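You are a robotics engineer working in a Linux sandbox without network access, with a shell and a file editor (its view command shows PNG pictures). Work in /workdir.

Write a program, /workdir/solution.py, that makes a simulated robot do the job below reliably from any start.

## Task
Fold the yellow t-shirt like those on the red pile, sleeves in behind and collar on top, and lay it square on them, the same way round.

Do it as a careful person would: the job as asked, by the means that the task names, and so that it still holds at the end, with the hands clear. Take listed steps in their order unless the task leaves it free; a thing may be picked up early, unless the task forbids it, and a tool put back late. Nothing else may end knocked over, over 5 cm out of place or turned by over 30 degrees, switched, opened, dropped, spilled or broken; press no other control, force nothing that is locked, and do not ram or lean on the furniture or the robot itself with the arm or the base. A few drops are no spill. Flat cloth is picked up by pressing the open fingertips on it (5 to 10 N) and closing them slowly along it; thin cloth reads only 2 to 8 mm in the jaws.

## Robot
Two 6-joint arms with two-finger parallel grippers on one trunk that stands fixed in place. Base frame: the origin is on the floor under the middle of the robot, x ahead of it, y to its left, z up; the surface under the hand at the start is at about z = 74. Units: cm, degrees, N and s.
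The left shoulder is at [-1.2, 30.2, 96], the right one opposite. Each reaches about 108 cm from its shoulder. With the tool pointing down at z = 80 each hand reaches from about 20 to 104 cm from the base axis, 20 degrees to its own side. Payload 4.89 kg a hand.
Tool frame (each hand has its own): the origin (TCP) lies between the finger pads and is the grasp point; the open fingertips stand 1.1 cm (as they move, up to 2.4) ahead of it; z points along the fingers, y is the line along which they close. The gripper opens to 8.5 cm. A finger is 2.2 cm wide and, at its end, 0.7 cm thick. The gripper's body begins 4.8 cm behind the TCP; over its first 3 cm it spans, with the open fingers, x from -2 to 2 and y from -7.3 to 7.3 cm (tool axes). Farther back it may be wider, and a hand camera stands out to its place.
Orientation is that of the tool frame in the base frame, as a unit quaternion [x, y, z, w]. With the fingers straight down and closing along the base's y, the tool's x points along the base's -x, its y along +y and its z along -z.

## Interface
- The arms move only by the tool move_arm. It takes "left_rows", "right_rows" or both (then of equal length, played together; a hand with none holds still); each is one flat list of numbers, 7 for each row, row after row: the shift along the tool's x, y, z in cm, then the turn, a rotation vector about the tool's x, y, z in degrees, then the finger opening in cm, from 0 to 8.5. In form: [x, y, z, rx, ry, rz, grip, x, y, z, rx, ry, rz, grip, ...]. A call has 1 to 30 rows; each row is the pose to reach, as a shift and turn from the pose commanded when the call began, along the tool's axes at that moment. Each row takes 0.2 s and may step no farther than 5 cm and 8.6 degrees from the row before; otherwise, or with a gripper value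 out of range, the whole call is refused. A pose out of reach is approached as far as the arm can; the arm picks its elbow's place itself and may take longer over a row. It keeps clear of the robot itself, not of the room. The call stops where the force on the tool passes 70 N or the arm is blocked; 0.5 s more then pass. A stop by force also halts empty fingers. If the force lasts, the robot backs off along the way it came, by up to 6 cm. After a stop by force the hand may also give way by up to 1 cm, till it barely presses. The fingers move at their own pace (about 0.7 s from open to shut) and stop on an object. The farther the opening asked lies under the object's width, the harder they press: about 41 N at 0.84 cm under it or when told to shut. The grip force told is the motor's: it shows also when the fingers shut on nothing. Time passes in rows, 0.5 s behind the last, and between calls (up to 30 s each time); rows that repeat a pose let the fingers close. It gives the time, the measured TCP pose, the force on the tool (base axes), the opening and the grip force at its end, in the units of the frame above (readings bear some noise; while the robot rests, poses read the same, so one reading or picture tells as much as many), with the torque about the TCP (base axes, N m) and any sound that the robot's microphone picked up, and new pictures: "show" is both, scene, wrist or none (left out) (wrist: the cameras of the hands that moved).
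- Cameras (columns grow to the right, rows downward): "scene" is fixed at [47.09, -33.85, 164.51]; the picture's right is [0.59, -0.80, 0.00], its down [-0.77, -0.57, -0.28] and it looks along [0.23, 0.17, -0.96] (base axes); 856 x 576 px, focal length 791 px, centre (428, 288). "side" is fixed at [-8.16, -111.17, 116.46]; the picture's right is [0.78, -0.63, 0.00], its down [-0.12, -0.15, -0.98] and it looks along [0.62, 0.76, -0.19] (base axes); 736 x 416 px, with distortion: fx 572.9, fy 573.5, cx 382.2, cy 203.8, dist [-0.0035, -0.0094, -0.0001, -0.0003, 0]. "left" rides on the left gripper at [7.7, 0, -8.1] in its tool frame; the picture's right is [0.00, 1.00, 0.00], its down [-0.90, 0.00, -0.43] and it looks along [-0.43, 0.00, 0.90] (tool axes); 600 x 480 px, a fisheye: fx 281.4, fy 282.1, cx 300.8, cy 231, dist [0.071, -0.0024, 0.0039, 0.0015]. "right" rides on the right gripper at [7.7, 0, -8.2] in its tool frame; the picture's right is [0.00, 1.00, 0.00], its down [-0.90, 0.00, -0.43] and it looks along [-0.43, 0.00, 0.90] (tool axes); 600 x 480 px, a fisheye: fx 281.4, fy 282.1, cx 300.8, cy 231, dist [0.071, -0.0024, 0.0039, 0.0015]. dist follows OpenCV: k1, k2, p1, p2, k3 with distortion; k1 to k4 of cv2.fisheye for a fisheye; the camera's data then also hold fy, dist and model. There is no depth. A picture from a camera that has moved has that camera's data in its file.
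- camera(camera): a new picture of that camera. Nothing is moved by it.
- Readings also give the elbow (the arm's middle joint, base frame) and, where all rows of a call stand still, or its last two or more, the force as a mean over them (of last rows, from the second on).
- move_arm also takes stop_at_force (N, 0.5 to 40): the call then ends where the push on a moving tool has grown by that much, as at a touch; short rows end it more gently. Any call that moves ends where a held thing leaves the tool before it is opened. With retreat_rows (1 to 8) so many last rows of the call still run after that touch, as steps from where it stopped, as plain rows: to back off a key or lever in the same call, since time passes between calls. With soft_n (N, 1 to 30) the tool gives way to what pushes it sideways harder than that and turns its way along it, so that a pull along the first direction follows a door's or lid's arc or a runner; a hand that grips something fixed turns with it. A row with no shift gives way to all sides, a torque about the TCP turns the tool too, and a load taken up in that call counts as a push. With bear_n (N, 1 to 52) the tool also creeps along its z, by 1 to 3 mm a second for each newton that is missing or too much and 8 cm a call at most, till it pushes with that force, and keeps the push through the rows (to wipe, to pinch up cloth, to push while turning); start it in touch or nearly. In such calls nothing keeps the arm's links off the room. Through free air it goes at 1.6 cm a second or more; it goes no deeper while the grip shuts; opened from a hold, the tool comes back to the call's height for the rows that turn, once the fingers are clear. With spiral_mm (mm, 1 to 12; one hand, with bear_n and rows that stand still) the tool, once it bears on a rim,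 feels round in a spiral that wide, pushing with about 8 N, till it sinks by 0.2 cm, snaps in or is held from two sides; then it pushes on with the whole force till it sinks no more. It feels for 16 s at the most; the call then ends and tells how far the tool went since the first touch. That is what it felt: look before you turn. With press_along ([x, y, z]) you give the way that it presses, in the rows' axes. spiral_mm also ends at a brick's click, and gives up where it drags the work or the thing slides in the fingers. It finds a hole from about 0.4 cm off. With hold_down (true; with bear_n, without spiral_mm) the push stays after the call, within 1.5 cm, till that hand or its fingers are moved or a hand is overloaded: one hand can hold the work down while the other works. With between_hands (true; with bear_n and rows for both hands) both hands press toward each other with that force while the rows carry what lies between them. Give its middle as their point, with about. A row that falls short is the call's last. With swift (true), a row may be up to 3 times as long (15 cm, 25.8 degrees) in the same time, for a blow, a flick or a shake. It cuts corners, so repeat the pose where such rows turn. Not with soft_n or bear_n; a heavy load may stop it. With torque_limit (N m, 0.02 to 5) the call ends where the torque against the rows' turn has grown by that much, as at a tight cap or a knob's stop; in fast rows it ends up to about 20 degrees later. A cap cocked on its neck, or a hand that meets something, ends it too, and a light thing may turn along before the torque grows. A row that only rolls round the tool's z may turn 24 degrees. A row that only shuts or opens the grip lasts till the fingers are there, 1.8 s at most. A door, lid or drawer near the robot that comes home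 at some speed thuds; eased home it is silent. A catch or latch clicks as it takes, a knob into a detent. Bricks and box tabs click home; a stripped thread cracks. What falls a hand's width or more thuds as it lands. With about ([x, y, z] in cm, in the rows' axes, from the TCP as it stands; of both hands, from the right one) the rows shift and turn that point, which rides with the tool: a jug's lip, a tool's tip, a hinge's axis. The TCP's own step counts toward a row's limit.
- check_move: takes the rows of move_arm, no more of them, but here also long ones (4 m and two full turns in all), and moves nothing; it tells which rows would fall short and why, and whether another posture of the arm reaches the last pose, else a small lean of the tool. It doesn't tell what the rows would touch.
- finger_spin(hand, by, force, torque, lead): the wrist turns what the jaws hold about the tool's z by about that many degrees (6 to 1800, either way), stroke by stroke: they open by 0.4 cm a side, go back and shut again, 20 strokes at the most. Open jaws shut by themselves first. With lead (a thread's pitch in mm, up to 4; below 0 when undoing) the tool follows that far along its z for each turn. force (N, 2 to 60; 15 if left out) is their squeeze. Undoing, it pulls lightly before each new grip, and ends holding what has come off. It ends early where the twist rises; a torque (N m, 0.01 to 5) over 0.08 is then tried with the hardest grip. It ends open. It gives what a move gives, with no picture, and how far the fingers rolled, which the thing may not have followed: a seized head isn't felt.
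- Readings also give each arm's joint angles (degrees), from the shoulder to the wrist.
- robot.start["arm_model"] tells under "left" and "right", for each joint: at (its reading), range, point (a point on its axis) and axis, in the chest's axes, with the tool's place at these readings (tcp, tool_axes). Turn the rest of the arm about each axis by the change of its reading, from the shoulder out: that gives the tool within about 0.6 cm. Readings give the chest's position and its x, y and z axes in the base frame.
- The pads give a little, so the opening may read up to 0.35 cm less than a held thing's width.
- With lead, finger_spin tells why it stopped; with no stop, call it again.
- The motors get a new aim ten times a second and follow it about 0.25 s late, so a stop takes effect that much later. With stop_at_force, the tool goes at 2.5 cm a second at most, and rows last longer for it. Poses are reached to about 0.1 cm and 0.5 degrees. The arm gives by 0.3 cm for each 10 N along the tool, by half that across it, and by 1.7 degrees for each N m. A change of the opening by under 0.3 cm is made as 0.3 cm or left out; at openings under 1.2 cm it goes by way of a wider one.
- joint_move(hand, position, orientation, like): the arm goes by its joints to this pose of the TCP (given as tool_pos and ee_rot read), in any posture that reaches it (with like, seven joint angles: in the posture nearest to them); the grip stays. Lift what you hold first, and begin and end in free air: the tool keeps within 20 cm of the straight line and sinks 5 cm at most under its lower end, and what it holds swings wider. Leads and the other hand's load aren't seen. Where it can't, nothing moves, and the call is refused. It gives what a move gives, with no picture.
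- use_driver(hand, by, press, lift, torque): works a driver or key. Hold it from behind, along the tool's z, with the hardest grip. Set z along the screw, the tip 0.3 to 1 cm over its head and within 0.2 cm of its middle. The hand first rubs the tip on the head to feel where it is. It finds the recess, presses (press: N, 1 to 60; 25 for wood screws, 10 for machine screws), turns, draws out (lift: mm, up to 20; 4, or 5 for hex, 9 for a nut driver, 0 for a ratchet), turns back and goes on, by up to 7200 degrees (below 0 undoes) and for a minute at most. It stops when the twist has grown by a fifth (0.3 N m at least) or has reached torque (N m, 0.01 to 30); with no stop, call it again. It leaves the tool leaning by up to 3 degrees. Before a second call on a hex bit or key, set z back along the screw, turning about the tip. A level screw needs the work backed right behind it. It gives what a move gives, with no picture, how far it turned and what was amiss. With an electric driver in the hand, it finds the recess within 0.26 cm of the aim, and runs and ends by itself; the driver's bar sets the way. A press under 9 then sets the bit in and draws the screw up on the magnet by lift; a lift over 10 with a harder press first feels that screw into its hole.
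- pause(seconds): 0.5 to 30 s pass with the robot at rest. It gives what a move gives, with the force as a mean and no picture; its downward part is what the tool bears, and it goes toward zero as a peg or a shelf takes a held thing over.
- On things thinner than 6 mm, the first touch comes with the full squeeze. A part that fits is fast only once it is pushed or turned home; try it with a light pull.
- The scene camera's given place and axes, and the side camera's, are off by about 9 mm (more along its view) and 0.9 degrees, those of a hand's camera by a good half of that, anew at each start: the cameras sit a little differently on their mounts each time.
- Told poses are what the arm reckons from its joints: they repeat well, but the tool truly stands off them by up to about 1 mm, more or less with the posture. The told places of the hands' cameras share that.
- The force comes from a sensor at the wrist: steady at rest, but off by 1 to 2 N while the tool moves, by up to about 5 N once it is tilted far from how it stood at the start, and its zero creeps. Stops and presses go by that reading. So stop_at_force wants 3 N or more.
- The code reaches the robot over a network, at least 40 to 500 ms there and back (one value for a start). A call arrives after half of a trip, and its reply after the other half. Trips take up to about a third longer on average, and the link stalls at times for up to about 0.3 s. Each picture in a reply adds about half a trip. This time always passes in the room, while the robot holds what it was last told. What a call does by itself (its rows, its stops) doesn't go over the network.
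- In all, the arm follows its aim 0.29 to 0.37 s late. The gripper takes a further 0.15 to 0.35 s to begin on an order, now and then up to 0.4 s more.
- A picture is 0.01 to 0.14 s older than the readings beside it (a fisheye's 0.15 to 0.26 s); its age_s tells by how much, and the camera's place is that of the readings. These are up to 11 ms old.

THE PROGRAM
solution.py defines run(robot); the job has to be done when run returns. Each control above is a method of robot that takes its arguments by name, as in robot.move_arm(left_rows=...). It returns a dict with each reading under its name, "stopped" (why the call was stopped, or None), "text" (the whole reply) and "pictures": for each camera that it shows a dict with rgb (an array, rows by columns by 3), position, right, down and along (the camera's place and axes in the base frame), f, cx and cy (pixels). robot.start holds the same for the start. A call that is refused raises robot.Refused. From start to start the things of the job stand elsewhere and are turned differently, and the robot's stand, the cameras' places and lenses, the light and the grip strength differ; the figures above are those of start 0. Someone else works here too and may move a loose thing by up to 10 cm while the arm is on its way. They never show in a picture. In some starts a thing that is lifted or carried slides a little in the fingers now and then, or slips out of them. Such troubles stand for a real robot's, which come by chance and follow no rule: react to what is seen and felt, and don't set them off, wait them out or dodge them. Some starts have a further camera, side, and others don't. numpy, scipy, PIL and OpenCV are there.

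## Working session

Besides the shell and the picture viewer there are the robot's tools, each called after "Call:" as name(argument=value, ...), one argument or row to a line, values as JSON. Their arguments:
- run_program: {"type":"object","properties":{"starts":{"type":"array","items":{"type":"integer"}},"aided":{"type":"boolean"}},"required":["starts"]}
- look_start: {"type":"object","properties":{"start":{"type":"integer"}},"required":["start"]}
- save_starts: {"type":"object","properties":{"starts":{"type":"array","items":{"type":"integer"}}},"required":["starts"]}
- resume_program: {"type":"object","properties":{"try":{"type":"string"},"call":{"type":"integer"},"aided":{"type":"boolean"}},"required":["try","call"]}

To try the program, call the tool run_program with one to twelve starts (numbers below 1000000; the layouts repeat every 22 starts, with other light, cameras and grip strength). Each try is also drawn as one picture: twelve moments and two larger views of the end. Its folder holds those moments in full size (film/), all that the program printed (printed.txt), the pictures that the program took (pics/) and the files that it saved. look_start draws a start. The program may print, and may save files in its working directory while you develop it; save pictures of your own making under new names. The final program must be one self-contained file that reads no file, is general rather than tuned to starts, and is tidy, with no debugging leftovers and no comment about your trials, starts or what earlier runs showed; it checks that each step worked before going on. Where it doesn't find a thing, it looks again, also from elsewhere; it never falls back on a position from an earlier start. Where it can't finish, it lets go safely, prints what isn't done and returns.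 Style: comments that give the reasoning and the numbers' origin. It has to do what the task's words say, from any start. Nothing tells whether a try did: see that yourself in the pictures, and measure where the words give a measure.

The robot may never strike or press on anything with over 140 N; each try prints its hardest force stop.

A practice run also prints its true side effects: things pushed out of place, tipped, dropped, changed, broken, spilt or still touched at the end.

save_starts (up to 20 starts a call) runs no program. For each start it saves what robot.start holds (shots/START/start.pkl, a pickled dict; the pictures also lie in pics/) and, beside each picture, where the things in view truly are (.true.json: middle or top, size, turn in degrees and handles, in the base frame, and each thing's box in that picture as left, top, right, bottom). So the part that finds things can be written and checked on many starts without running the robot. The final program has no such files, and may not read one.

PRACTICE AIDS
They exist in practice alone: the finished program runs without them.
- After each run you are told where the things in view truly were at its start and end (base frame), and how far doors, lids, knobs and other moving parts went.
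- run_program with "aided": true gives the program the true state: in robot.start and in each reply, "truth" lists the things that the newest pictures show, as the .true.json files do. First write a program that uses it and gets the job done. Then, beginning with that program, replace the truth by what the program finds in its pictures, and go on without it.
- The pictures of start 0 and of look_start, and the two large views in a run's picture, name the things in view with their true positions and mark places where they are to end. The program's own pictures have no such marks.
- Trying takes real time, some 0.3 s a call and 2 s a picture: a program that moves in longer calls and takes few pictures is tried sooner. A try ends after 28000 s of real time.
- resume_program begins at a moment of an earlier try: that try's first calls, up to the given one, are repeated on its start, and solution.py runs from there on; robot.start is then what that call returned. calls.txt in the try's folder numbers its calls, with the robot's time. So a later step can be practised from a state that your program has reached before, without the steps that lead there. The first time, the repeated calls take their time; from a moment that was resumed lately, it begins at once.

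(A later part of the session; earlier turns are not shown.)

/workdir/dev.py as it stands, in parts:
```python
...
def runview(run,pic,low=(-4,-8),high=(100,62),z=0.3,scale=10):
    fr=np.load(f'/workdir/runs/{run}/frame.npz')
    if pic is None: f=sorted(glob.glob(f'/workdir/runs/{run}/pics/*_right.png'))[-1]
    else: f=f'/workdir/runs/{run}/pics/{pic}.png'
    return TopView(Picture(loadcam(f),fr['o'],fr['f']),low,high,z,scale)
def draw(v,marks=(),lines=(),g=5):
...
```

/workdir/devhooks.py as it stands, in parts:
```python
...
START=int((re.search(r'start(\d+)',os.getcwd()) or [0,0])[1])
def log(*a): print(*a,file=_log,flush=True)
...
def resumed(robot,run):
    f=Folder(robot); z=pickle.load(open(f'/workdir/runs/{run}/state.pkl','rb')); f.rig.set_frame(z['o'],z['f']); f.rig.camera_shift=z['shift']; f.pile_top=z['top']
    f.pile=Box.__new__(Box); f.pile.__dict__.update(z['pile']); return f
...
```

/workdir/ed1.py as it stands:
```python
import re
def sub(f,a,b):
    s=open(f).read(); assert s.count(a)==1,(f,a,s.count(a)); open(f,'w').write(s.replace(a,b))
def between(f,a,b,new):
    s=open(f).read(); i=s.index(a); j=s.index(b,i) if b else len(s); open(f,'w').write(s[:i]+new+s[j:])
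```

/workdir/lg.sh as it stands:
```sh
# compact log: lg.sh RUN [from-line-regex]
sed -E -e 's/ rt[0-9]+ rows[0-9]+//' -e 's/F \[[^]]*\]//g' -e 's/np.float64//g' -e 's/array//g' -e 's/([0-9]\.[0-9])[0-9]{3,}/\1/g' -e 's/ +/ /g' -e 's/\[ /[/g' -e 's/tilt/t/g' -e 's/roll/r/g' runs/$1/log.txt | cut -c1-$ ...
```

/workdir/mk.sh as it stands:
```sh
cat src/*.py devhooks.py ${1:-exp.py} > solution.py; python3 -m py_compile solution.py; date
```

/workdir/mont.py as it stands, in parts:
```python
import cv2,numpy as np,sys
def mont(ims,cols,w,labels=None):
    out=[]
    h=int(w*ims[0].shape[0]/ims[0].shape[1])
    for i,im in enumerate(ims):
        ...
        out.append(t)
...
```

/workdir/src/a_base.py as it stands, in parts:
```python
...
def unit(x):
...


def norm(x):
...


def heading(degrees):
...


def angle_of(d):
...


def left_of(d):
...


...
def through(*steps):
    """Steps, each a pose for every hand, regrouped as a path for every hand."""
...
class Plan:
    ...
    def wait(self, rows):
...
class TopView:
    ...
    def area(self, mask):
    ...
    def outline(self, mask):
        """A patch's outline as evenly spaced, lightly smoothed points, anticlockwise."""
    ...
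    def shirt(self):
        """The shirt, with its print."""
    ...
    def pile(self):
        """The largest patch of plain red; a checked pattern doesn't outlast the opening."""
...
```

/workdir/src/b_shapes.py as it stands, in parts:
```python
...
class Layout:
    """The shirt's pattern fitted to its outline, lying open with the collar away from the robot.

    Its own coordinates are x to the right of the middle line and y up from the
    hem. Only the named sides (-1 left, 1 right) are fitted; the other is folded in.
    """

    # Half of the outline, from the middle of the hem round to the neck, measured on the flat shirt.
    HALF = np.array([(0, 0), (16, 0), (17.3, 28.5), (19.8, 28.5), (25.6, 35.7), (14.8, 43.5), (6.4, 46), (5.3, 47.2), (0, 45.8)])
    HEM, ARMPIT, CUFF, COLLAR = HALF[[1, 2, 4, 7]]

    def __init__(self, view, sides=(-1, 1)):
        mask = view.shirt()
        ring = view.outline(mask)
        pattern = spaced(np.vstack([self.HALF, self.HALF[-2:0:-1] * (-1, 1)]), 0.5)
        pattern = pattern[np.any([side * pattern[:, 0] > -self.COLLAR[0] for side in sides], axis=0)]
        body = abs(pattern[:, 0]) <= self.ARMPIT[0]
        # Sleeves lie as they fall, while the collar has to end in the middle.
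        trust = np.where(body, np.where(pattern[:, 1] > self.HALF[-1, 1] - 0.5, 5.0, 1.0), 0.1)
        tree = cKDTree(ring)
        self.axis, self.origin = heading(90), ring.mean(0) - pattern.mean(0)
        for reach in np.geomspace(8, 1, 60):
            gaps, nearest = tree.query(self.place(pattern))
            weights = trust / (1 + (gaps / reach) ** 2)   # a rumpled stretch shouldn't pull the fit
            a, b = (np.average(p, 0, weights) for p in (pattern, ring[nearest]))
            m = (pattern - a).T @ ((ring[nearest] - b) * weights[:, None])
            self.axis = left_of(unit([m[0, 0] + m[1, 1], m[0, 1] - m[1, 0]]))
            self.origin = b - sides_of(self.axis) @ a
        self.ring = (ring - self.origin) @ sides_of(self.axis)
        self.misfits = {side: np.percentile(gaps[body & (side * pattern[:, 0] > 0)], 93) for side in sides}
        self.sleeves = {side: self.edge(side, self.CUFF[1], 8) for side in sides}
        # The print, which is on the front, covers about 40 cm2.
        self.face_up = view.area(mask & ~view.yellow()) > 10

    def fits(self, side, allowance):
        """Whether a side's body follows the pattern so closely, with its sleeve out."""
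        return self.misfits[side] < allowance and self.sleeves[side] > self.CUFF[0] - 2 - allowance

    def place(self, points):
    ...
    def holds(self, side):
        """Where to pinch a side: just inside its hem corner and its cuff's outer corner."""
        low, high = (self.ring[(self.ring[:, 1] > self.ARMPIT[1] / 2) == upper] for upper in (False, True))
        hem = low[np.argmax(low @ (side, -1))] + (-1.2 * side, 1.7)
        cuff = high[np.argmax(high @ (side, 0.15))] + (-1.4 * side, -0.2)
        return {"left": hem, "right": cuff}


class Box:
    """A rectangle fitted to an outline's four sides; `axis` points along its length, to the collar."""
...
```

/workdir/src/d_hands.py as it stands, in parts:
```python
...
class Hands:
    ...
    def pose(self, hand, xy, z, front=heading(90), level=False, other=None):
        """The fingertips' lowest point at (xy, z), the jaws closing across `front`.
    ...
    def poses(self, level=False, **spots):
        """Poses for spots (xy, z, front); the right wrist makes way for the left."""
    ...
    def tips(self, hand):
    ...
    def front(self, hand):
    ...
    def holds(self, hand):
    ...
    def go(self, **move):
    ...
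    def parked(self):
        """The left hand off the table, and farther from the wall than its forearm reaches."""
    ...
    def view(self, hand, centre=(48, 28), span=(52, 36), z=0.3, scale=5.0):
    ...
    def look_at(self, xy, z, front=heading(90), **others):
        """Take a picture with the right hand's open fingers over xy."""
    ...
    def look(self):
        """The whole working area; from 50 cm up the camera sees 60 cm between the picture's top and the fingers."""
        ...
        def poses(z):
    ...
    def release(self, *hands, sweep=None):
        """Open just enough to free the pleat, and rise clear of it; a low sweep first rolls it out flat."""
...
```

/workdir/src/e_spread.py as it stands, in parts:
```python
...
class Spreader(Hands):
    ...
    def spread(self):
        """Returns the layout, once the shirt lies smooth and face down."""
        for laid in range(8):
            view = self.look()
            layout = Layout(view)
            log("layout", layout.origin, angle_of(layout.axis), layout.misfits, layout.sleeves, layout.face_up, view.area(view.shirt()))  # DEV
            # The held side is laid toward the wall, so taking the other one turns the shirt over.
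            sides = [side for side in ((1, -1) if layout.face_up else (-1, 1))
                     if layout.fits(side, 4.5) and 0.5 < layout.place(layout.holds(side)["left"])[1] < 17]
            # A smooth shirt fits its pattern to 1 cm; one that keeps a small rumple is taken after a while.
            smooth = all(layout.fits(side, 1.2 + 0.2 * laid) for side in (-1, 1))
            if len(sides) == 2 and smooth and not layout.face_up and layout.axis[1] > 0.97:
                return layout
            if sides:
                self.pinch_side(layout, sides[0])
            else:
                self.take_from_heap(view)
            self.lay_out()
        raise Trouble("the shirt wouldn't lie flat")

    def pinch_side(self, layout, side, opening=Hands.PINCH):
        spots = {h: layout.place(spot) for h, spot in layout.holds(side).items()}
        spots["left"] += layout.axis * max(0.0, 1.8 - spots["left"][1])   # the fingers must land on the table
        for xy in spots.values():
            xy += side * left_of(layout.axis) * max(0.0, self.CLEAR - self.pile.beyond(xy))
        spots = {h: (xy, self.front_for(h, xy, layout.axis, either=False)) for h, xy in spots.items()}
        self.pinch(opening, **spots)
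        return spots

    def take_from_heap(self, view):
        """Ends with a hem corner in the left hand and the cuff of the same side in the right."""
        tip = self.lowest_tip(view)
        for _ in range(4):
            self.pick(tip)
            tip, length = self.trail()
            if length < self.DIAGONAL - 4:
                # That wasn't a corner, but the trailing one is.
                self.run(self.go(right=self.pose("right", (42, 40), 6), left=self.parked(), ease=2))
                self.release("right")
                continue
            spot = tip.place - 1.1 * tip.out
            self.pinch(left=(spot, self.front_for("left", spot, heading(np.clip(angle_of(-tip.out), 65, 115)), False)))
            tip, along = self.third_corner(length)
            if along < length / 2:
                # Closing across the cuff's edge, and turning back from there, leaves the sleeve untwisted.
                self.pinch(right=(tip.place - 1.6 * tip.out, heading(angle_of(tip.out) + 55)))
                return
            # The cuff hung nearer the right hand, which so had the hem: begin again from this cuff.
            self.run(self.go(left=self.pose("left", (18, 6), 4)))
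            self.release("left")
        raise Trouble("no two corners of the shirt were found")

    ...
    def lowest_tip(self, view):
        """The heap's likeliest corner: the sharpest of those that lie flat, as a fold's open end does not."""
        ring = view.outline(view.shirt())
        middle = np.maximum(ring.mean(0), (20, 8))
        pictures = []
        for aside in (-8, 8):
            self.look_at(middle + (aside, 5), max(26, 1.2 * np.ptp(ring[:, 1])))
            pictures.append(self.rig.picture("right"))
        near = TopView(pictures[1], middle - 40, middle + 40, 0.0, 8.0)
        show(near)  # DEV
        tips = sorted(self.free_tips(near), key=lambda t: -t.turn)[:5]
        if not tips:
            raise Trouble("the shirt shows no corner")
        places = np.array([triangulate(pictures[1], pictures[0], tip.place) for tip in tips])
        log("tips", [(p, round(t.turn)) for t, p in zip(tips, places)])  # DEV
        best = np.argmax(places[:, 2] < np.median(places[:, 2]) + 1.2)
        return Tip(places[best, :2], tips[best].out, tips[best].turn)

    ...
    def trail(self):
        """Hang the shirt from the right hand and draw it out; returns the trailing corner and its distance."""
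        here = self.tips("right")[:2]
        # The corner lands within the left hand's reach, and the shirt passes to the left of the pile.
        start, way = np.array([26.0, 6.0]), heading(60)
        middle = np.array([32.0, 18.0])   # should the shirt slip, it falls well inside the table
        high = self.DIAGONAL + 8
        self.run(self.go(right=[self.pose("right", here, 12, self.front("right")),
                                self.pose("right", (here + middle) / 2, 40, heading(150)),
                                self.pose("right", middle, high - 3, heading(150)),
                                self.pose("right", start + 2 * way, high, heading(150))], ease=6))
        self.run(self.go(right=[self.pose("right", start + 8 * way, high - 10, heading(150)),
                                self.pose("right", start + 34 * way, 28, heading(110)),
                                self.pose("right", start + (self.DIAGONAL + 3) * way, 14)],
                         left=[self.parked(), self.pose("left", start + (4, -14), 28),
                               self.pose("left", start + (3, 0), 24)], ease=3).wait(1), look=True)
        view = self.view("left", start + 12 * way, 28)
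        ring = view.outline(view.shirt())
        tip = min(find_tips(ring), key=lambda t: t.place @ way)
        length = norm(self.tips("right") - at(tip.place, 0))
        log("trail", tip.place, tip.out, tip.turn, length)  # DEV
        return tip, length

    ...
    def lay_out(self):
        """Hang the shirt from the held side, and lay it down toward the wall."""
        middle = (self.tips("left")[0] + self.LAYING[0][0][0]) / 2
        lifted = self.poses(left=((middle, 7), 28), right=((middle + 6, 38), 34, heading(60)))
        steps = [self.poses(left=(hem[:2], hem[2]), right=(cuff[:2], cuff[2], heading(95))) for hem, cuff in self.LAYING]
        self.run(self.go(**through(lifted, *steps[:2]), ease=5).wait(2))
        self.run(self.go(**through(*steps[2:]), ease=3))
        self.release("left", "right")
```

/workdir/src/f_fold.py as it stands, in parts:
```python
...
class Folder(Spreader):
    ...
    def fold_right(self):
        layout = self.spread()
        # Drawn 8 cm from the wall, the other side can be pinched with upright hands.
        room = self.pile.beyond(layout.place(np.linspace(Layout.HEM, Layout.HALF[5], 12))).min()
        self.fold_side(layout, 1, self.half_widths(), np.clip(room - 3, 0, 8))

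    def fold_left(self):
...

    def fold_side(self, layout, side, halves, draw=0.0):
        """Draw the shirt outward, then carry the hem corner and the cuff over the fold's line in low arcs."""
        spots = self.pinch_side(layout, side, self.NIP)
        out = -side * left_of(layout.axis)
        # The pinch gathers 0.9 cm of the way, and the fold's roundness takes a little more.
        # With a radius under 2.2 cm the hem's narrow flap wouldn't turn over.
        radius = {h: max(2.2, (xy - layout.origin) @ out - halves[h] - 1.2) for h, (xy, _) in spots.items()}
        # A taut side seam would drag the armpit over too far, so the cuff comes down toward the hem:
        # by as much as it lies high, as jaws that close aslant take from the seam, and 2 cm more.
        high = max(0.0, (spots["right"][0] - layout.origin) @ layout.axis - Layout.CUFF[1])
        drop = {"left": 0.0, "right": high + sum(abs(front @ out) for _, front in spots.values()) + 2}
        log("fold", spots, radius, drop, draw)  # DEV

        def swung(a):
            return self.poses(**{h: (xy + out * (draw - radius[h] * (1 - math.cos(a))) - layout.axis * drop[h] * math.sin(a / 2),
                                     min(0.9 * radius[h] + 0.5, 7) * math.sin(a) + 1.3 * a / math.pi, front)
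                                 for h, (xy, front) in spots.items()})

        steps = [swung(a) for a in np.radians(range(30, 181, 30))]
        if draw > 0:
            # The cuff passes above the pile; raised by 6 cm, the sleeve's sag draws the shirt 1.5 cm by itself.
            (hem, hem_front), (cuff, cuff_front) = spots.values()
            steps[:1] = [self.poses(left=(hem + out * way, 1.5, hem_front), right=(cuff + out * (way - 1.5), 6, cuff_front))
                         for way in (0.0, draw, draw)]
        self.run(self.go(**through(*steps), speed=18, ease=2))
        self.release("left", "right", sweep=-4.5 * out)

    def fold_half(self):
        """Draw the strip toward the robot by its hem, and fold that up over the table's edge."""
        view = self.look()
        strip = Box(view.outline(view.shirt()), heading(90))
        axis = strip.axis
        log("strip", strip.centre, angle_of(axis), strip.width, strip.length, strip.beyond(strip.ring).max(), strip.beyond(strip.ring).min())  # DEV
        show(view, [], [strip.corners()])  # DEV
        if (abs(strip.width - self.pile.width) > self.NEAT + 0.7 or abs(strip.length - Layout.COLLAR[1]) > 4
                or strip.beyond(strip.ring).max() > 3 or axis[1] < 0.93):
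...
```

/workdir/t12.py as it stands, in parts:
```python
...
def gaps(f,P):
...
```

View /workdir/v/a.png

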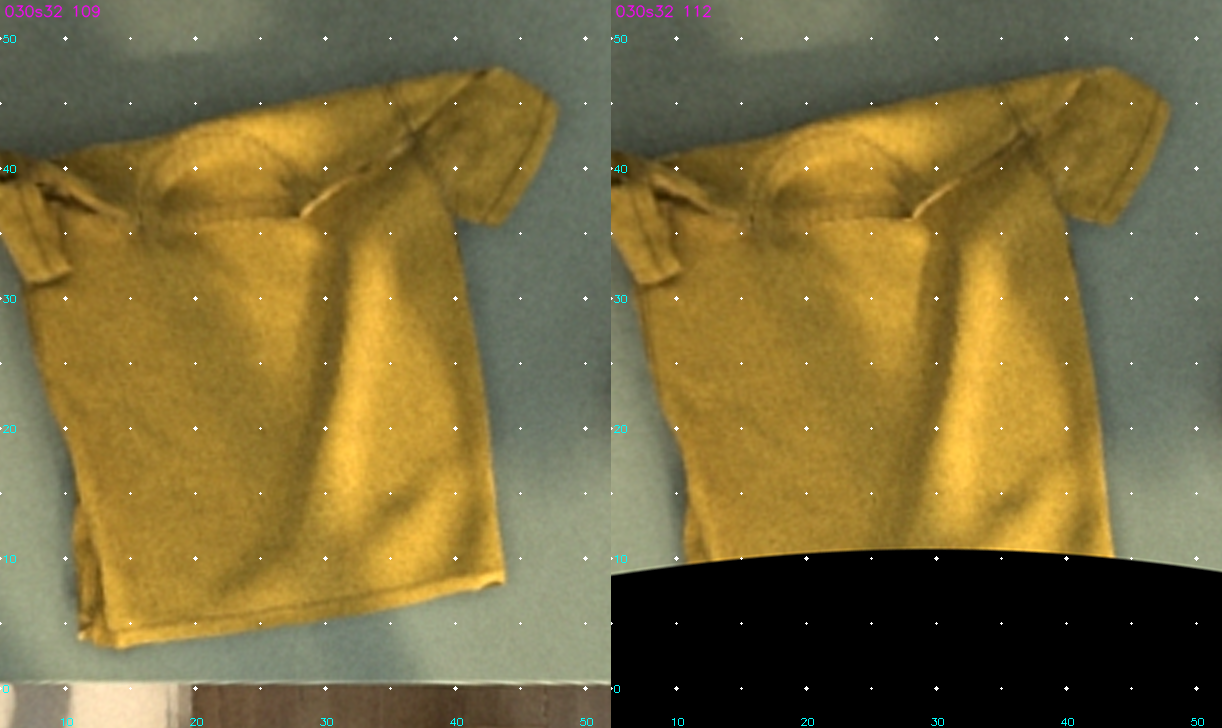

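```bash
cd /workdir; sed -n 32,37p runs/030_start32/calls.txt; sed -i 's/runs\/\$1\/log.txt/runs\/$1\/log.txt | grep -v "${3:- truth}"/' lg.sh; cat > exp.py <<'E'
TRIES=2
def flap(f,tag):
    for t in f.rig.now['truth']:
        if 'yellow' in t['name']:
            P=(np.array(t['own_corners']+[t['neck']])-f.rig.origin)@f.rig.frame
            l,r=f.tips('left'),f.tips('right'); w=unit((r-l)[:2])
            log('FLAP',tag,*[np.array([(p-r)[:2]@w,(p-r)[:2]@left_of(w),p[2]]) for p in P])
def run(robot):
    f=resumed(robot,f'020_start{START}')
    def both(l,r,fr=95): return f.poses(left=(l[:2],l[2]),right=(r[:2],r[2],heading(fr)))
    middle = (f.tips("left")[0] + 44) / 2
    lifted = f.poses(left=((middle, 7), 28), right=((middle + 6, 38), 34, heading(60)))
    f.run(f.go(**through(lifted, both(*f.LAYING[0]),both(*f.LAYING[1])), ease=5).wait(2)); flap(f,'base')
    for tag,l,r,fr in (('twist135',(50,14,47),(60,48,54),135),('phi12',(50,14,50),(60,48.5,52),95),('phi20',(50,14,52),(60,48.5,49),95),('phi28',(50,13,54),(60,47,46),95),('back',(50,14,47),(60,48,54),95),('wide',(50,14,47),(60,49.5,54),95)):
        f.run(f.go(**both(l,r,fr),ease=3).wait(3)); flap(f,tag)
E
sh mk.sh
```

```text
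32 127.4 s move_arm
33 128.9 s move_arm
34 136.2 s move_arm
35 142.8 s move_arm
36 147.8 s move_arm
37 149.7 s move_arm
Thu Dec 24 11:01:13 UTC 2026
```

Call:
resume_program(
  try="030_start32",
  call=34,
  aided=true,
)

```text
start 32: the program ran to its end; ended at 157 s after 7 calls; force stops 0; side effects: tee is still touched; picture: runs/031_start32/film.png
truly, at the start (base frame, cm): yellow t-shirt middle [80.7, -33.9, 76.6], its own corners (two of the hem, then the upper outer ends) [[76.5, -29.6, 74.6], [81.9, -30.3, 74.2], [77.9, -36.0, 74.1], [94.2, -28.4, 74.7]], the middle of its top edge [85.7, -36.2, 74.2], 21% lying open; folded red t-shirt middle [53.1, -63.3, 77.1], turned -165.0 degrees; folded red t-shirt middle [53.0, -64.1, 75.0], turned -168.0 degrees
truly, at the end (base frame, cm): yellow t-shirt middle [66.1, -63.8, 106.6], its own corners (two of the hem, then the upper outer ends) [[55.5, -42.1, 91.1], [55.9, -43.5, 122.0], [74.9, -76.6, 129.0], [70.9, -70.4, 79.3]], the middle of its top edge [68.5, -78.5, 104.0], 12% lying open
```

```bash
cd /workdir; sh lg.sh 031_start32 200
```

```text
t142.7 l [49.8 14.5 47.3] t47 r14 w0.41 r [59.7 48.3 54. ] t14 r-3 w0.36 
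FLAP base [-37.4 1.3 16.5] [-35.4 0.2 47.4] [1.1 0.4 54.5] [-3.5 1.7 5. ] [-0.4 -6.4 29.9]
t145.7 l [50. 14. 47.8] t48 r15 w0.41 r [59.9 48. 54.3] t14 r38 w0.36 
FLAP twist135 [-37.2 1.4 17.1] [-35.7 0.2 48. ] [0.6 1.1 54.8] [-4.4 -0.9 5.4] [1.9 -7.5 30.3]
t148.7 l [50. 14. 50.9] t53 r18 w0.41 r [60. 48.4 52.3] t12 r-3 w0.36 
FLAP phi12 [-42.2 -0.6 20.2] [-36.1 0.2 51. ] [1.2 0.4 52.7] [-9.4 -0.7 3.7] [-0.3 -6.5 28.1]
t150.7 l [50. 14. 53.] t57 r20 w0.41 r [60. 48.5 49.2] t8 r-3 w0.36 
FLAP phi20 [-40.8 -5.3 22.4] [-36.2 0.2 53.1] [1.1 0.5 49.6] [-16.4 -1.1 2.5] [-1.2 -5.2 24.9]
t152.7 l [50. 13. 54.9] t57 r20 w0.41 r [60. 47. 46.1] t2 r-3 w0.36 
FLAP phi28 [-37.9 -7. 24.4] [-35.7 0.2 55. ] [1.2 0.5 46.3] [-22.8 0.3 2.4] [-3.5 -4.1 22. ]
t154.9 l [50. 14. 47.8] t48 r15 w0.41 r [60. 48. 54.2] t15 r-3 w0.36 
FLAP back [-37.8 0.9 16.9] [-35.7 0.2 48. ] [1.1 0.4 54.8] [-4. 1.2 5.1] [0.1 -6.5 30. ]
t156.9 l [50. 14. 47.8] t47 r15 w0.41 r [60. 49.5 54.4] t18 r-3 w0.36 
FLAP wide [-38.5 0.5 17.1] [-37.1 0.1 48. ] [1. 0.4 55. ] [-6.3 -0. 5.3] [-0.5 -6.1 30. ]
```

```bash
cd /workdir; cat > flap.py <<'E'
import re,sys,numpy as np,glob
np.set_printoptions(precision=1,suppress=True)
for run in sys.argv[1:]:
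  for fn in sorted(glob.glob(f'runs/{run}/log.txt')):
    L=open(fn).read().split('\n'); last=None
    V=lambda s:[np.array(x.split(),float) for x in re.findall(r'\[([^\]]*)\]',s)]
    for s in L:
        if re.match(r't\d',s): v=V(s); last=(s.split()[0],v[0],v[2])
        if s.startswith('   truth') and last and last[1][2]>40 and last[2][2]>45 and last[1][0]>45:
            P=V(s); l,r=last[1:]; w=(r-l)[:2]/np.linalg.norm((r-l)[:2]); n=np.array([-w[1],w[0]])
            rel=lambda p:np.array([(p-r)[:2]@w,(p-r)[:2]@n,p[2]])
            print(fn[5:16],last[0],'neck',rel(P[4]),'far cuff',rel(min(P[2:4],key=lambda p:p[2])),'held',rel(max(P[2:4],key=lambda p:p[2])))
        if s.startswith('layout'): print('      ',re.sub(r'np.float64|(?<=\.\d)\d+','',s)[:110])
E
python3 flap.py '02[01478]*' '030*'
```

```text
020_start25 t2.5 neck [-6.7 22.3 74.2] far cuff [-1.5 16.5 74.1] held [-18.2  23.3  74.7]
       layout [26.4 14.8] 85.9 27.9 0.0 False 345.6
020_start25 t94.3 neck [ 6.2 -3.5 26. ] far cuff [-1.1  3.3  1.4] held [ 0.3  0.1 52.6]
020_start25 t97.3 neck [ 6.   0.3 26.7] far cuff [-3.9  2.8  2.4] held [ 0.1 -0.1 53.9]
       layout [30.8  4.2] 94.6 3.0 22.6 False 1527.9
020_start25 t123.3 neck [-1.9  4.4 27.9] far cuff [ 2.9 -0.8  3.3] held [ 0.9  0.2 52. ]
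020_start25 t126.4 neck [ 2.3  3.1 28.3] far cuff [ 0.4 -2.9  3.7] held [ 0.9  0.2 53.1]
       layout [31.6  5.2] 93.0 3.7 24.8 False 1612.3
020_start25 t152.6 neck [-3.4  3.4 29.3] far cuff [ 0.9 -2.6  4.5] held [ 1.5  0.4 52.1]
020_start25 t155.8 neck [-0.1  2.9 29.3] far cuff [-2.7 -4.2  4.8] held [ 1.6  0.3 53.3]
       layout [29.5  3.4] 92.7 3.3 24.7 False 1598.1
020_start25 t182.1 neck [ 1.6 -7.5 31.7] far cuff [-3.8 -1.   5.1] held [ 0.7  0.3 52.4]
020_start25 t185.2 neck [ 2.6 -6.5 31.8] far cuff [-4.7 -2.3  5.2] held [ 0.6  0.1 53.3]
       layout [29.   2.6] 90.8 1.0 24.8 False 1685.7
       layout [29.1  2.3] 90.4 0.7 25.1 {'left': (10.5), 'right': (11.0)} {'left': (9.0), 'right': (10.5)}
020_start27 t2.4 neck [-4.9 20.8 74.2] far cuff [-5.3 13.  74.1] held [-12.3  29.6  74.7]
       layout [32.  11.1] 82.2 25.5 0.0 False 337.6
020_start27 t160.5 neck [ 1.4 -1.2 25.9] far cuff [-7.1  5.   2.7] held [ 0.   0.  52.7]
020_start27 t163.1 neck [-0.8  0.1 26.8] far cuff [-11.    4.9   4. ] held [ 0.   0.  53.2]
       layout [28.7 -3.5] 90.1 7.3 23.6 True 1261.6
020_start27 t278.9 neck [ 2.2 -4.4 25.9] far cuff [-2.8  2.8  1.5] held [ 1.2  0.2 52.4]
020_start27 t282.1 neck [ 2.7 -1.8 26.5] far cuff [-9.1  0.1  2.9] held [ 1.   0.1 53.7]
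       layout [28.8  3.4] 90.2 5.1 25.6 False 1350.5
020_start27 t308.1 neck [ 2.1 -3.  28.3] far cuff [-3.7 -0.5  3.9] held [ 1.7  0.2 52.3]
020_start27 t311.2 neck [ 0.4 -5.1 28.6] far cuff [-9.7 -1.   4.7] held [ 1.9  0.2 53.2]
       layout [29.2  5.2] 91.8 7.3 24.8 False 1327.9
       layout [29.2  5.2] 91.8 7.2 24.7 False 1324.9
020_start32 t2.4 neck [-6.5 26.4 74.2] far cuff [-7.3 18.7 74.1] held [-13.5  35.5  74.7]
       layout [31.6 14.1] 100.9 25.2 0.0 False 339.6
020_start32 t87.8 neck [ 3.4  6.7 25.9] far cuff [-2.7  0.4  1.7] held [ 0.4  0.  52.8]
020_start32 t91.1 neck [ 4.2  1.9 26.4] far cuff [-6.2 -0.4  2.7] held [ 0.3  0.  53.9]
       layout [26.9  3.6] 92.1 1.9 25.6 False 1597.2
       layout [27.3  3.2] 90.8 1.4 26.0 {'left': (9.8), 'right': (9.8)} {'left': (9.1), 'right': (10.6)}
021_start25 t94.1 neck [ 2.4  0.6 23.1] far cuff [-15.3   6.2   2.2] held [ 0.1  0.  50.8]
       layout [21.1  5.7] 77.3 3.7 22.6 False 1535.5
024_start25 t94.0 neck [ 5.9  0.6 25.2] far cuff [-7.9  5.   1.3] held [ 0.  -0.1 52.4]
       layout [26.7  3.8] 90.0 2.7 22.5 False 1539.6
027_start25 t95.0 neck [ 4.9  3.9 26.9] far cuff [-8.6  3.5  3.2] held [ 0.1  0.  54.1]
       layout [26.2  2. ] 87.8 2.6 24.8 False 1585.2
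027_start25 t122.2 neck [ 5.5 -4.4 29.9] far cuff [-4.4  1.   4.7] held [ 0.4  0.1 52.9]
       layout [24.8  1.6] 86.3 0.9 25.2 False 1673.5
028_start32 t88.6 neck [ 5.2  4.3 27.3] far cuff [-7.6  2.7  2.8] held [ 0.3  0.1 54.3]
       layout [25.4  1.9] 86.5 3.6 26.2 False 1586.0
028_start32 t116.4 neck [ 2.  -5.4 28.8] far cuff [-3.7  2.4  3.9] held [ 0.7  0.1 54.2]
       layout [25.9  2. ] 88.2 1.0 25.8 False 1738.8
       layout [25.9  2. ] 88.3 {-1: (1.2), 1: (0.7)} {-1: (25.8), 1: (26.7)} False 1739.0
030_start32 t142.8 neck [-0.6 -6.6 29.9] far cuff [-3.7  1.8  5. ] held [ 1.   0.5 54.5]
       layout [25.5 -3.9] 89.6 {-1: (6.6), 1: (6.5)} {-1: (23.2), 1: (27.3)} False 1494.7
030_start32 t254.9 neck [ 2.4  3.8 27.3] far cuff [-4.6  3.5  3.1] held [ 0.   0.  53.3]
       layout [26.9  4.1] 89.4 {-1: (0.9), 1: (2.4)} {-1: (24.8), 1: (22.7)} True 1603.5
030_start32 t277.1 neck [ 5.9 -1.9 33.2] far cuff [-3.8  5.7  8.2] held [ 0.9  0.2 50.9]
       layout [25.9  4.7] 94.1 {-1: (0.7), 1: (1.4)} {-1: (20.7), 1: (24.1)} False 1643.3
030_start32 t304.6 neck [ 1.5 -6.  35.4] far cuff [1.2 3.2 9.5] held [-0.9 -0.4 54.1]
       layout [28.1 -1.1] 94.4 {-1: (6.0), 1: (7.5)} {-1: (22.7), 1: (23.0)} False 1406.4
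```

```bash
cd /workdir; cat > e.py <<'E'
from ed1 import *
B,D,S,F='src/b_shapes.py','src/d_hands.py','src/e_spread.py','src/f_fold.py'
sub(B,"self.sleeves[side] > self.CUFF[0] - 2 - allowance","self.sleeves[side] > 20")
sub(B,"        self.misfits = {side","        self.area = view.area(mask)\n        self.misfits = {side")
between(S,"            # The held side is laid toward","            if sides:",'''            # A smooth shirt fits its pattern to about 1 cm; one that keeps a small rumple is taken after a while.
            smooth = all(layout.fits(side, 1.5 + 0.25 * laid) for side in (-1, 1))
            # The held side is laid toward the wall, so taking the other one turns the shirt over.
            sides = [side for side in ((1, -1) if layout.face_up else (-1, 1)) if self.can_take(layout, side)]
            if len(sides) == 2 and smooth and not layout.face_up and layout.axis[1] > 0.97:
                return layout
''')
sub(S,"    def pinch_side(",'''    def can_take(self, layout, side):
        """Whether two thirds of the shirt lie open, with a side's two corners a seam apart and within reach."""
        hem, cuff = layout.place(list(layout.holds(side).values()))
        return layout.area > 1130 and 0.5 < hem[1] < 17 and 29 < norm(cuff - hem) < 41 and layout.sleeves[side] > 19

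    def pinch_side(''')
sub(S,'right=((middle + 6, 38), 34, heading(60)))','right=((middle + 6, 38), 34, heading(TW[0])))')
sub(S,'''        steps = [self.poses(left=(hem[:2], hem[2]), right=(cuff[:2], cuff[2], heading(95))) for hem, cuff in self.LAYING]
''','''        steps = [self.poses(left=(hem[:2], hem[2]), right=(cuff[:2], cuff[2], heading(t))) for (hem, cuff), t in zip(self.LAYING, TW[1:])]
''')
between(S,"        here = self.tips(\"right\")[:2]","        view = self.view(\"left\"",'''        here = self.tips("right")[:2]
        # The corner ends within the left hand's reach, and the shirt passes to the left of the pile.
        start, way = np.array([23.0, 4.0]), heading(60)
        middle = np.array([32.0, 18.0])   # should the shirt slip, it falls well inside the table
        high = self.DIAGONAL + 8
        self.run(self.go(right=[self.pose("right", here, 12, self.front("right")),
                                self.pose("right", (here + middle) / 2, 40, heading(150)),
                                self.pose("right", middle, high - 3, heading(150)),
                                self.pose("right", start, high, heading(150))], ease=6))
        # The lower end is set down first, and then dragged some 12 cm, which straightens the shirt.
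        self.run(self.go(right=[self.pose("right", start, high - 15, heading(150)),
                                self.pose("right", start + 12 * way, 38, heading(150)),
                                self.pose("right", start + 36 * way, 25, heading(120)),
                                self.pose("right", start + (self.DIAGONAL + 5) * way, 17)],
                         left=[self.parked(), self.parked(), self.pose("left", start + (7, -12), 28),
                               self.pose("left", start + (6, 2), 24)], ease=3).wait(1), look=True)
''')
sub(S,"start + 12 * way, 28)","start + 15 * way, 28)")
sub(S,"if length < self.DIAGONAL - 4:","if length < self.DIAGONAL - 6:")
sub(S,"""self.look_at(middle + (aside, 5), max(26, 1.2 * np.ptp(ring[:, 1])))""","""self.look_at(middle + (aside, 3), np.clip(1.2 * np.ptp(ring[:, 1]), 26, 50))""")
E
python3 e.py; cat > exp.py <<'E'
TRIES=2
TW=[125,120,110,105,100,95,95,95]
def run(robot):
    f=resumed(robot,f'020_start{START}')
    try:
        f.lay_out(); view=f.look(); layout=Layout(view)
        log("layout", layout.origin, angle_of(layout.axis), layout.misfits, layout.sleeves, layout.face_up, view.area(view.shirt()))
    except Trouble as e: print(e); log(e)
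E
sh mk.sh
```

```text
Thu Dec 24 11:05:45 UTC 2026
```

Call:
resume_program(
  try="030_start32",
  call=34,
  aided=true,
)

```text
start 32: the program ran to its end; ended at 153 s after 4 calls; force stops 0; side effects: none; picture: runs/032_start32/film.png
truly, at the start (base frame, cm): yellow t-shirt middle [80.7, -33.9, 76.6], its own corners (two of the hem, then the upper outer ends) [[76.5, -29.6, 74.6], [81.9, -30.3, 74.2], [77.9, -36.0, 74.1], [94.2, -28.4, 74.7]], the middle of its top edge [85.7, -36.2, 74.2], 21% lying open; folded red t-shirt middle [53.1, -63.3, 77.1], turned -165.0 degrees; folded red t-shirt middle [53.0, -64.1, 75.0], turned -168.0 degrees
truly, at the end (base frame, cm): yellow t-shirt middle [81.9, -36.7, 74.7], its own corners (two of the hem, then the upper outer ends) [[57.0, -27.0, 74.2], [77.6, -8.6, 74.7], [108.5, -29.7, 75.4], [70.6, -63.9, 74.3]], the middle of its top edge [94.4, -49.7, 74.2], 86% lying open
```

```bash
cd /workdir; python3 flap.py '032*'; python3 zv.py 9 -2,-3,60,56 032_start32:-1
```

```text
032_start32 t142.5 neck [ 3.7  1.8 30.2] far cuff [-2.6 -4.5  5. ] held [ 1.   0.7 54.5]
       layout [23.6  1. ] 81.7 {-1: (4.1), 1: (3.0)} {-1: (26.8), 1: (25.2)} False 1560.8
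```

View /workdir/v/a.png

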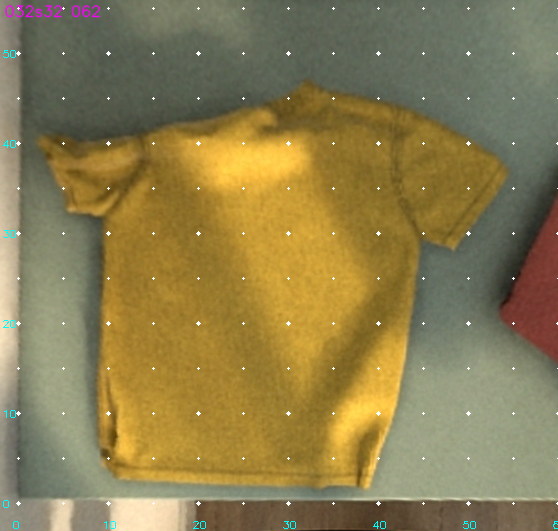

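```bash
cd /workdir; cat > e.py <<'E'
from ed1 import *
B,D,S,F='src/b_shapes.py','src/d_hands.py','src/e_spread.py','src/f_fold.py'
sub(S,'heading(TW[0])','heading(60)')
sub(S,'heading(t))) for (hem, cuff), t in zip(self.LAYING, TW[1:])]','heading(95))) for hem, cuff in self.LAYING]')
between(S,"            # A smooth shirt fits its","            if sides:",'''            # A smooth shirt fits its pattern to about 1 cm. The far side may be rumpled: folding draws it out.
            smooth = layout.fits(-1, 2.0 + 0.1 * laid) and layout.fits(1, 4.0)
            # Taking the far side turns the shirt over; by the wall the hands must lean, and pinch less neatly.
            sides = [side for side in (1, -1) if self.can_take(layout, side)]
            if len(sides) == 2 and smooth and not layout.face_up and layout.axis[1] > 0.97:
                return layout
''')
between(F,"    def fold_side","    def fold_half",'''    def fold_side(self, layout, side, halves, draw=0.0):
        """Carry the hem corner and the cuff over the fold's line in low arcs, after drawing them outward."""
        spots = self.pinch_side(layout, side, self.NIP)
        (hem, hem_front), (cuff, cuff_front) = spots.values()
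        out, steps = -side * left_of(layout.axis), []
        if draw > 0:
            def drawn(hem, share, z):
                """Raised cloth sags, and so draws the shirt by a quarter of its height more."""
                return self.poses(left=(hem + out * (share * draw - z / 4), z, hem_front),
                                  right=(cuff + out * (share * draw - z / 8 - 1.3), z / 2 + 5.2, cuff_front))

            # Wherever a rumple had left the hem corner, it goes where the pattern has it.
            proper = layout.place(Layout.HEM + Layout.INSIDE)
            steps = [drawn(hem, 0, 4), drawn((hem + proper) / 2, 0.6, 6), drawn(proper, 1, 1.5), drawn(proper, 1, 1.5)]
            spots["left"] = proper, hem_front
        # The pinch gathers 0.9 cm of the way, and the fold's roundness takes a little more.
        # With a radius under 2.2 cm the hem's narrow flap wouldn't turn over.
        radius = {h: max(2.2, (xy - layout.origin) @ out - halves[h] - 1.2) for h, (xy, _) in spots.items()}
        # A taut side seam would drag the armpit over too far, so the cuff comes down toward the hem:
        # by as much as it lies high, as jaws that close aslant take from the seam, and 2 cm more.
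        high = max(0.0, (cuff - layout.origin) @ layout.axis - Layout.CUFF[1])
        drop = {"left": 0.0, "right": high + abs(hem_front @ out) + abs(cuff_front @ out) + 2}
        log("fold", spots, radius, drop, draw)  # DEV

        def swung(a):
            return self.poses(**{h: (xy + out * (draw - radius[h] * (1 - math.cos(a))) - layout.axis * drop[h] * math.sin(a / 2),
                                     min(0.9 * radius[h] + 0.5, 7) * math.sin(a) + 1.3 * a / math.pi, front)
                                 for h, (xy, front) in spots.items()})

        steps += [swung(a) for a in np.radians(range(60 if steps else 30, 181, 30))]
        self.run(self.go(**through(*steps), speed=18, ease=2))
        self.release("left", "right", sweep=-4.5 * out)

''')
sub(F,"np.clip(room - 3, 0, 8)","np.clip(room - 3, 2, 8)")
sub(B,"    HEM, ARMPIT, CUFF, COLLAR = HALF[[1, 2, 4, 7]]\n","    HEM, ARMPIT, CUFF, COLLAR = HALF[[1, 2, 4, 7]]\n    INSIDE = np.array([-1.2, 1.7])   # from the hem corner to where both fingers have cloth under them\n")
sub(B,"+ (-1.2 * side, 1.7)","+ self.INSIDE * (side, 1)")
E
python3 e.py; cat > exp.py <<'E'
TRIES=2
def run(robot):
    f=resumed(robot,f'020_start{START}')
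    f.lay_out=f.take_from_heap=None
    try:
        f.fold_right(); f.fold_left(); view=f.look(); strip=Box(view.outline(view.shirt()), heading(90)); log("strip", strip.centre, angle_of(strip.axis), strip.width, strip.length)
    except Trouble as e: print(e); log(e)
E
sh mk.sh; sed -n 26,28p runs/028_start32/calls.txt; python3 - <<'E'
from dev import *
for r,p in (('028_start32','043_right'),('027_start25','044_right'),('024_start25','044_right'),('032_start32','062_right'),('020_start25','053_right'),('020_start25','061_right')):
    L=Layout(runview(r,p,scale=5)); print(r,L.misfits,L.sleeves)
E
```

```text
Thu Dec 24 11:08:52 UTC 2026
26 95.9 s move_arm
27 99.5 s move_arm
28 110.0 s move_arm
028_start32 {-1: np.float64(3.526864680679394), 1: np.float64(3.678983984035584)} {-1: np.float64(26.216470147620168), 1: np.float64(27.119265265908144)}
027_start25 {-1: np.float64(2.1358247074894017), 1: np.float64(2.716691871563961)} {-1: np.float64(25.680991054777007), 1: np.float64(24.970906375601643)}
024_start25 {-1: np.float64(2.2141845427789963), 1: np.float64(3.1572018960134303)} {-1: np.float64(25.765496646145593), 1: np.float64(22.424367573792054)}
032_start32 {-1: np.float64(4.188652216222725), 1: np.float64(3.017836261390425)} {-1: np.float64(26.852958409296797), 1: np.float64(25.182238758521233)}
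020_start25 {-1: np.float64(3.4760927677731357), 1: np.float64(4.036881807261287)} {-1: np.float64(24.72857659426818), 1: np.float64(26.52046918243631)}
020_start25 {-1: np.float64(2.420339368561985), 1: np.float64(2.442334720126312)} {-1: np.float64(24.511644573648816), 1: np.float64(26.172080120096094)}
```

```bash
cd /workdir; cat > e.py <<'E'
from ed1 import *
B='src/b_shapes.py'
between(B,"        self.misfits = {side","        self.sleeves =",'''        top = pattern[:, 1] > self.HALF[5, 1]
        self.top_misfit = np.percentile(gaps[top], 92)
        self.misfits = {side: np.percentile(gaps[body & ~top & (side * pattern[:, 0] > 0)], 92) for side in sides}
''')
E
python3 e.py; cat > t13.py <<'E'
from dev import *
import sys
ims=[];lab=[]
for run in sys.argv[1:]:
  for d in sorted(glob.glob(f'runs/{run}')):
    for x in sorted(glob.glob(f'{d}/pics/*_right.json')):
        j=json.load(open(x))
        if not 128<j['position'][2]<137: continue
        v=runview(d[5:],os.path.basename(x)[:-5],(-4,-8),(64,60),scale=5)
        try: L=Layout(v)
        except Exception: continue
        if L.area<1300 or min(L.sleeves.values())<15: continue
        ims.append(draw(v,[],[L.place(np.vstack([L.HALF,L.HALF[::-1]*(-1,1)]))],g=100)); lab.append('%s T%.1f L%.1f R%.1f'%(d[5:8],L.top_misfit,L.misfits[-1],L.misfits[1]))
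cv2.imwrite('v/a.png',mont(ims,6,280,lab))
E
python3 t13.py '02[0-8]*' '030*' '032*'
```

```text
(no output)
```

View /workdir/v/a.png

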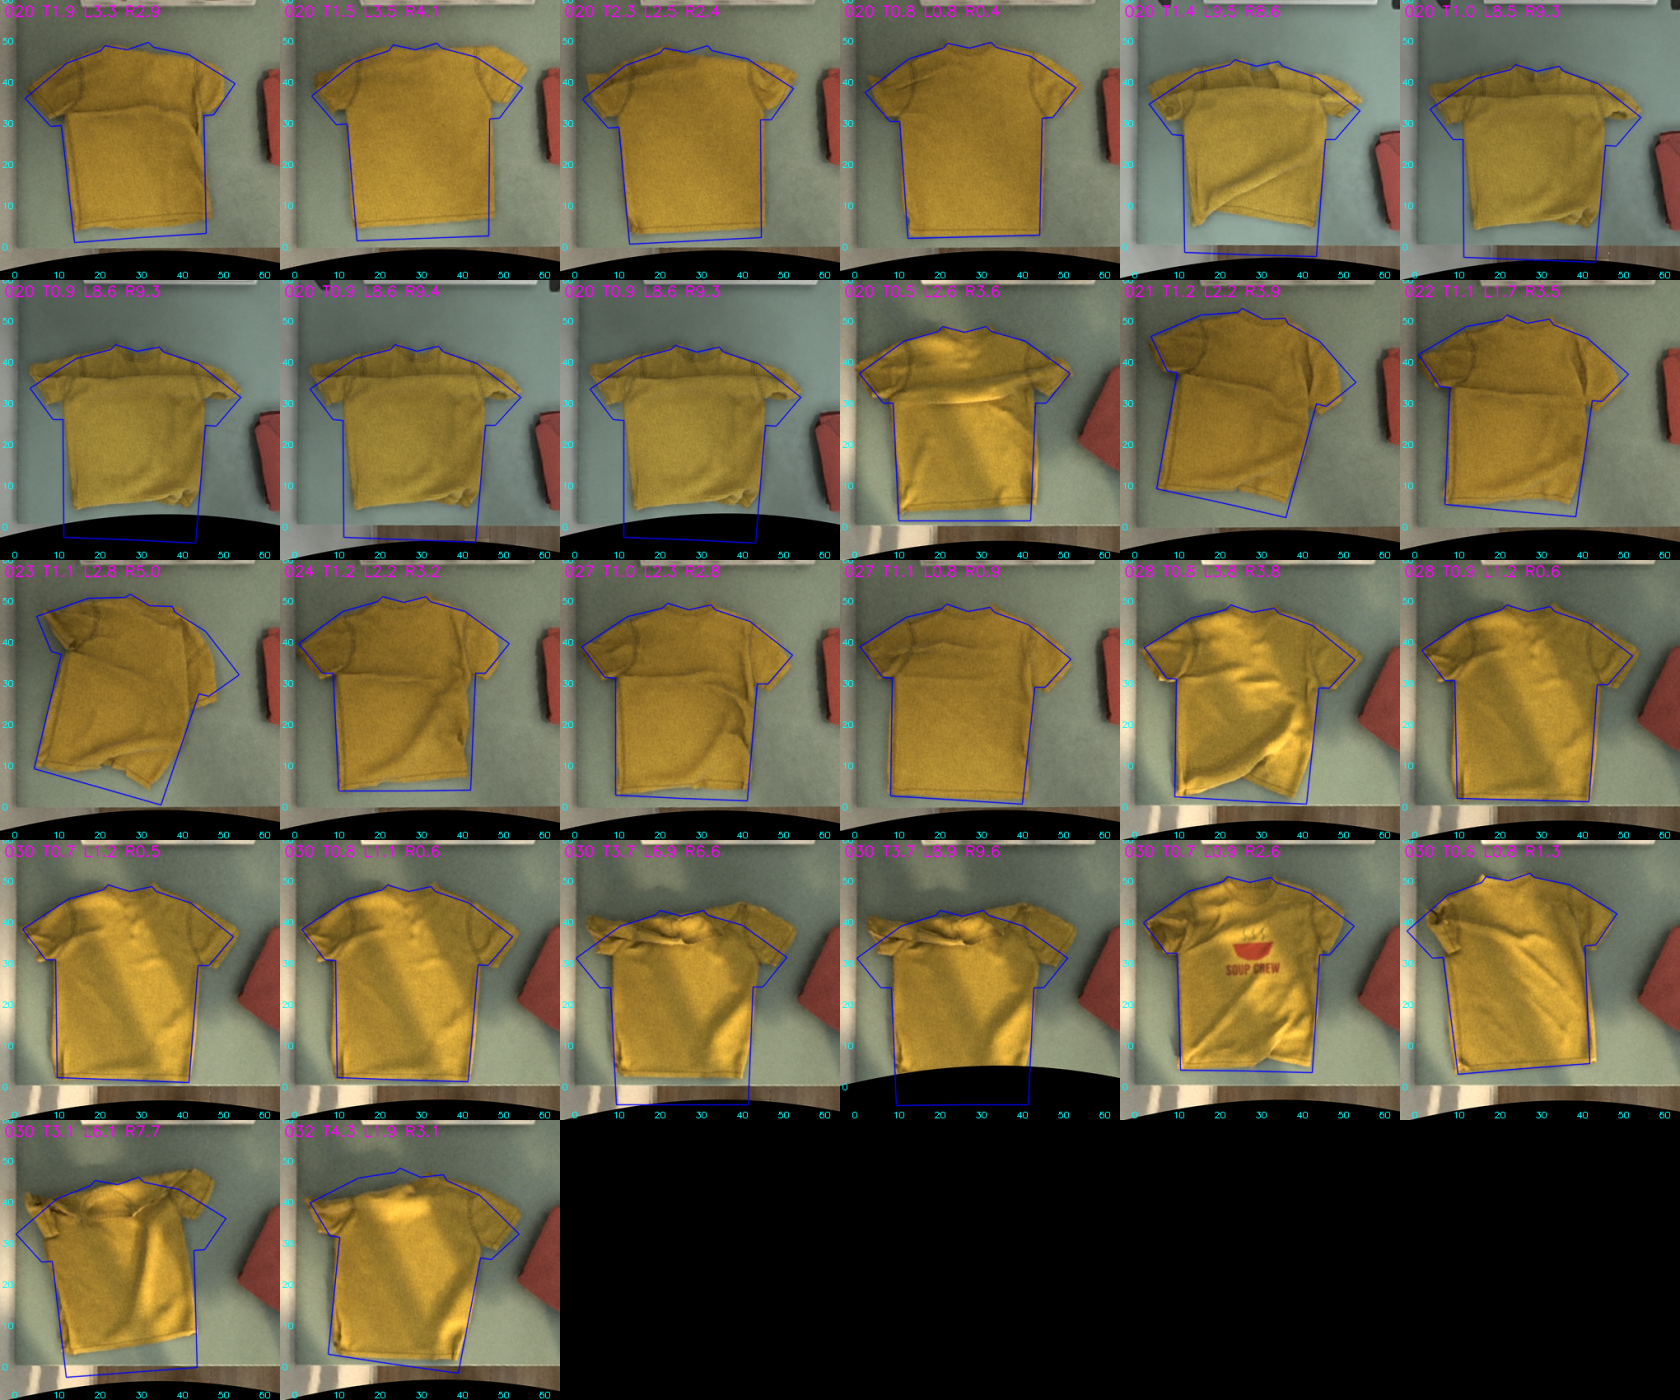

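```bash
cd /workdir; cat > e.py <<'E'
from ed1 import *
B,D,S,F='src/b_shapes.py','src/d_hands.py','src/e_spread.py','src/f_fold.py'
sub(S,"smooth = layout.fits(-1, 2.0 + 0.1 * laid) and layout.fits(1, 4.0)","smooth = layout.top_misfit < 1.35 + 0.05 * laid and layout.fits(-1, 2.8) and layout.fits(1, 4.0)")
sub(S,"layout.misfits, layout.sleeves","layout.top_misfit, layout.misfits, layout.sleeves")
E
python3 e.py; sh mk.sh; sed -n 26,28p runs/027_start25/calls.txt
```

```text
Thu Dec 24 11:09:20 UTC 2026
26 102.0 s move_arm
27 105.6 s move_arm
28 115.8 s move_arm
```

Call:
resume_program(
  try="027_start25",
  call=27,
  aided=true,
)

```text
start 25: the program ran to its end; ended at 148 s after 9 calls; force stops 0; side effects: none; picture: runs/033_start25/film.png
truly, at the start (base frame, cm): yellow t-shirt middle [76.5, -38.4, 76.6], its own corners (two of the hem, then the upper outer ends) [[70.5, -38.6, 74.6], [74.6, -35.2, 74.2], [76.2, -41.9, 74.1], [81.6, -24.7, 74.7]], the middle of its top edge [81.6, -36.3, 74.2], 20% lying open; folded red t-shirt middle [54.9, -69.7, 77.1], turned -135.0 degrees; folded red t-shirt middle [55.0, -70.9, 75.0], turned -138.0 degrees
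truly, at the end (base frame, cm): yellow t-shirt middle [75.7, -41.3, 74.9], its own corners (two of the hem, then the upper outer ends) [[57.3, -26.3, 75.9], [63.6, -19.4, 76.5], [80.1, -49.1, 75.0], [83.7, -45.6, 74.9]], the middle of its top edge [89.9, -58.5, 74.2], 53% lying open
```

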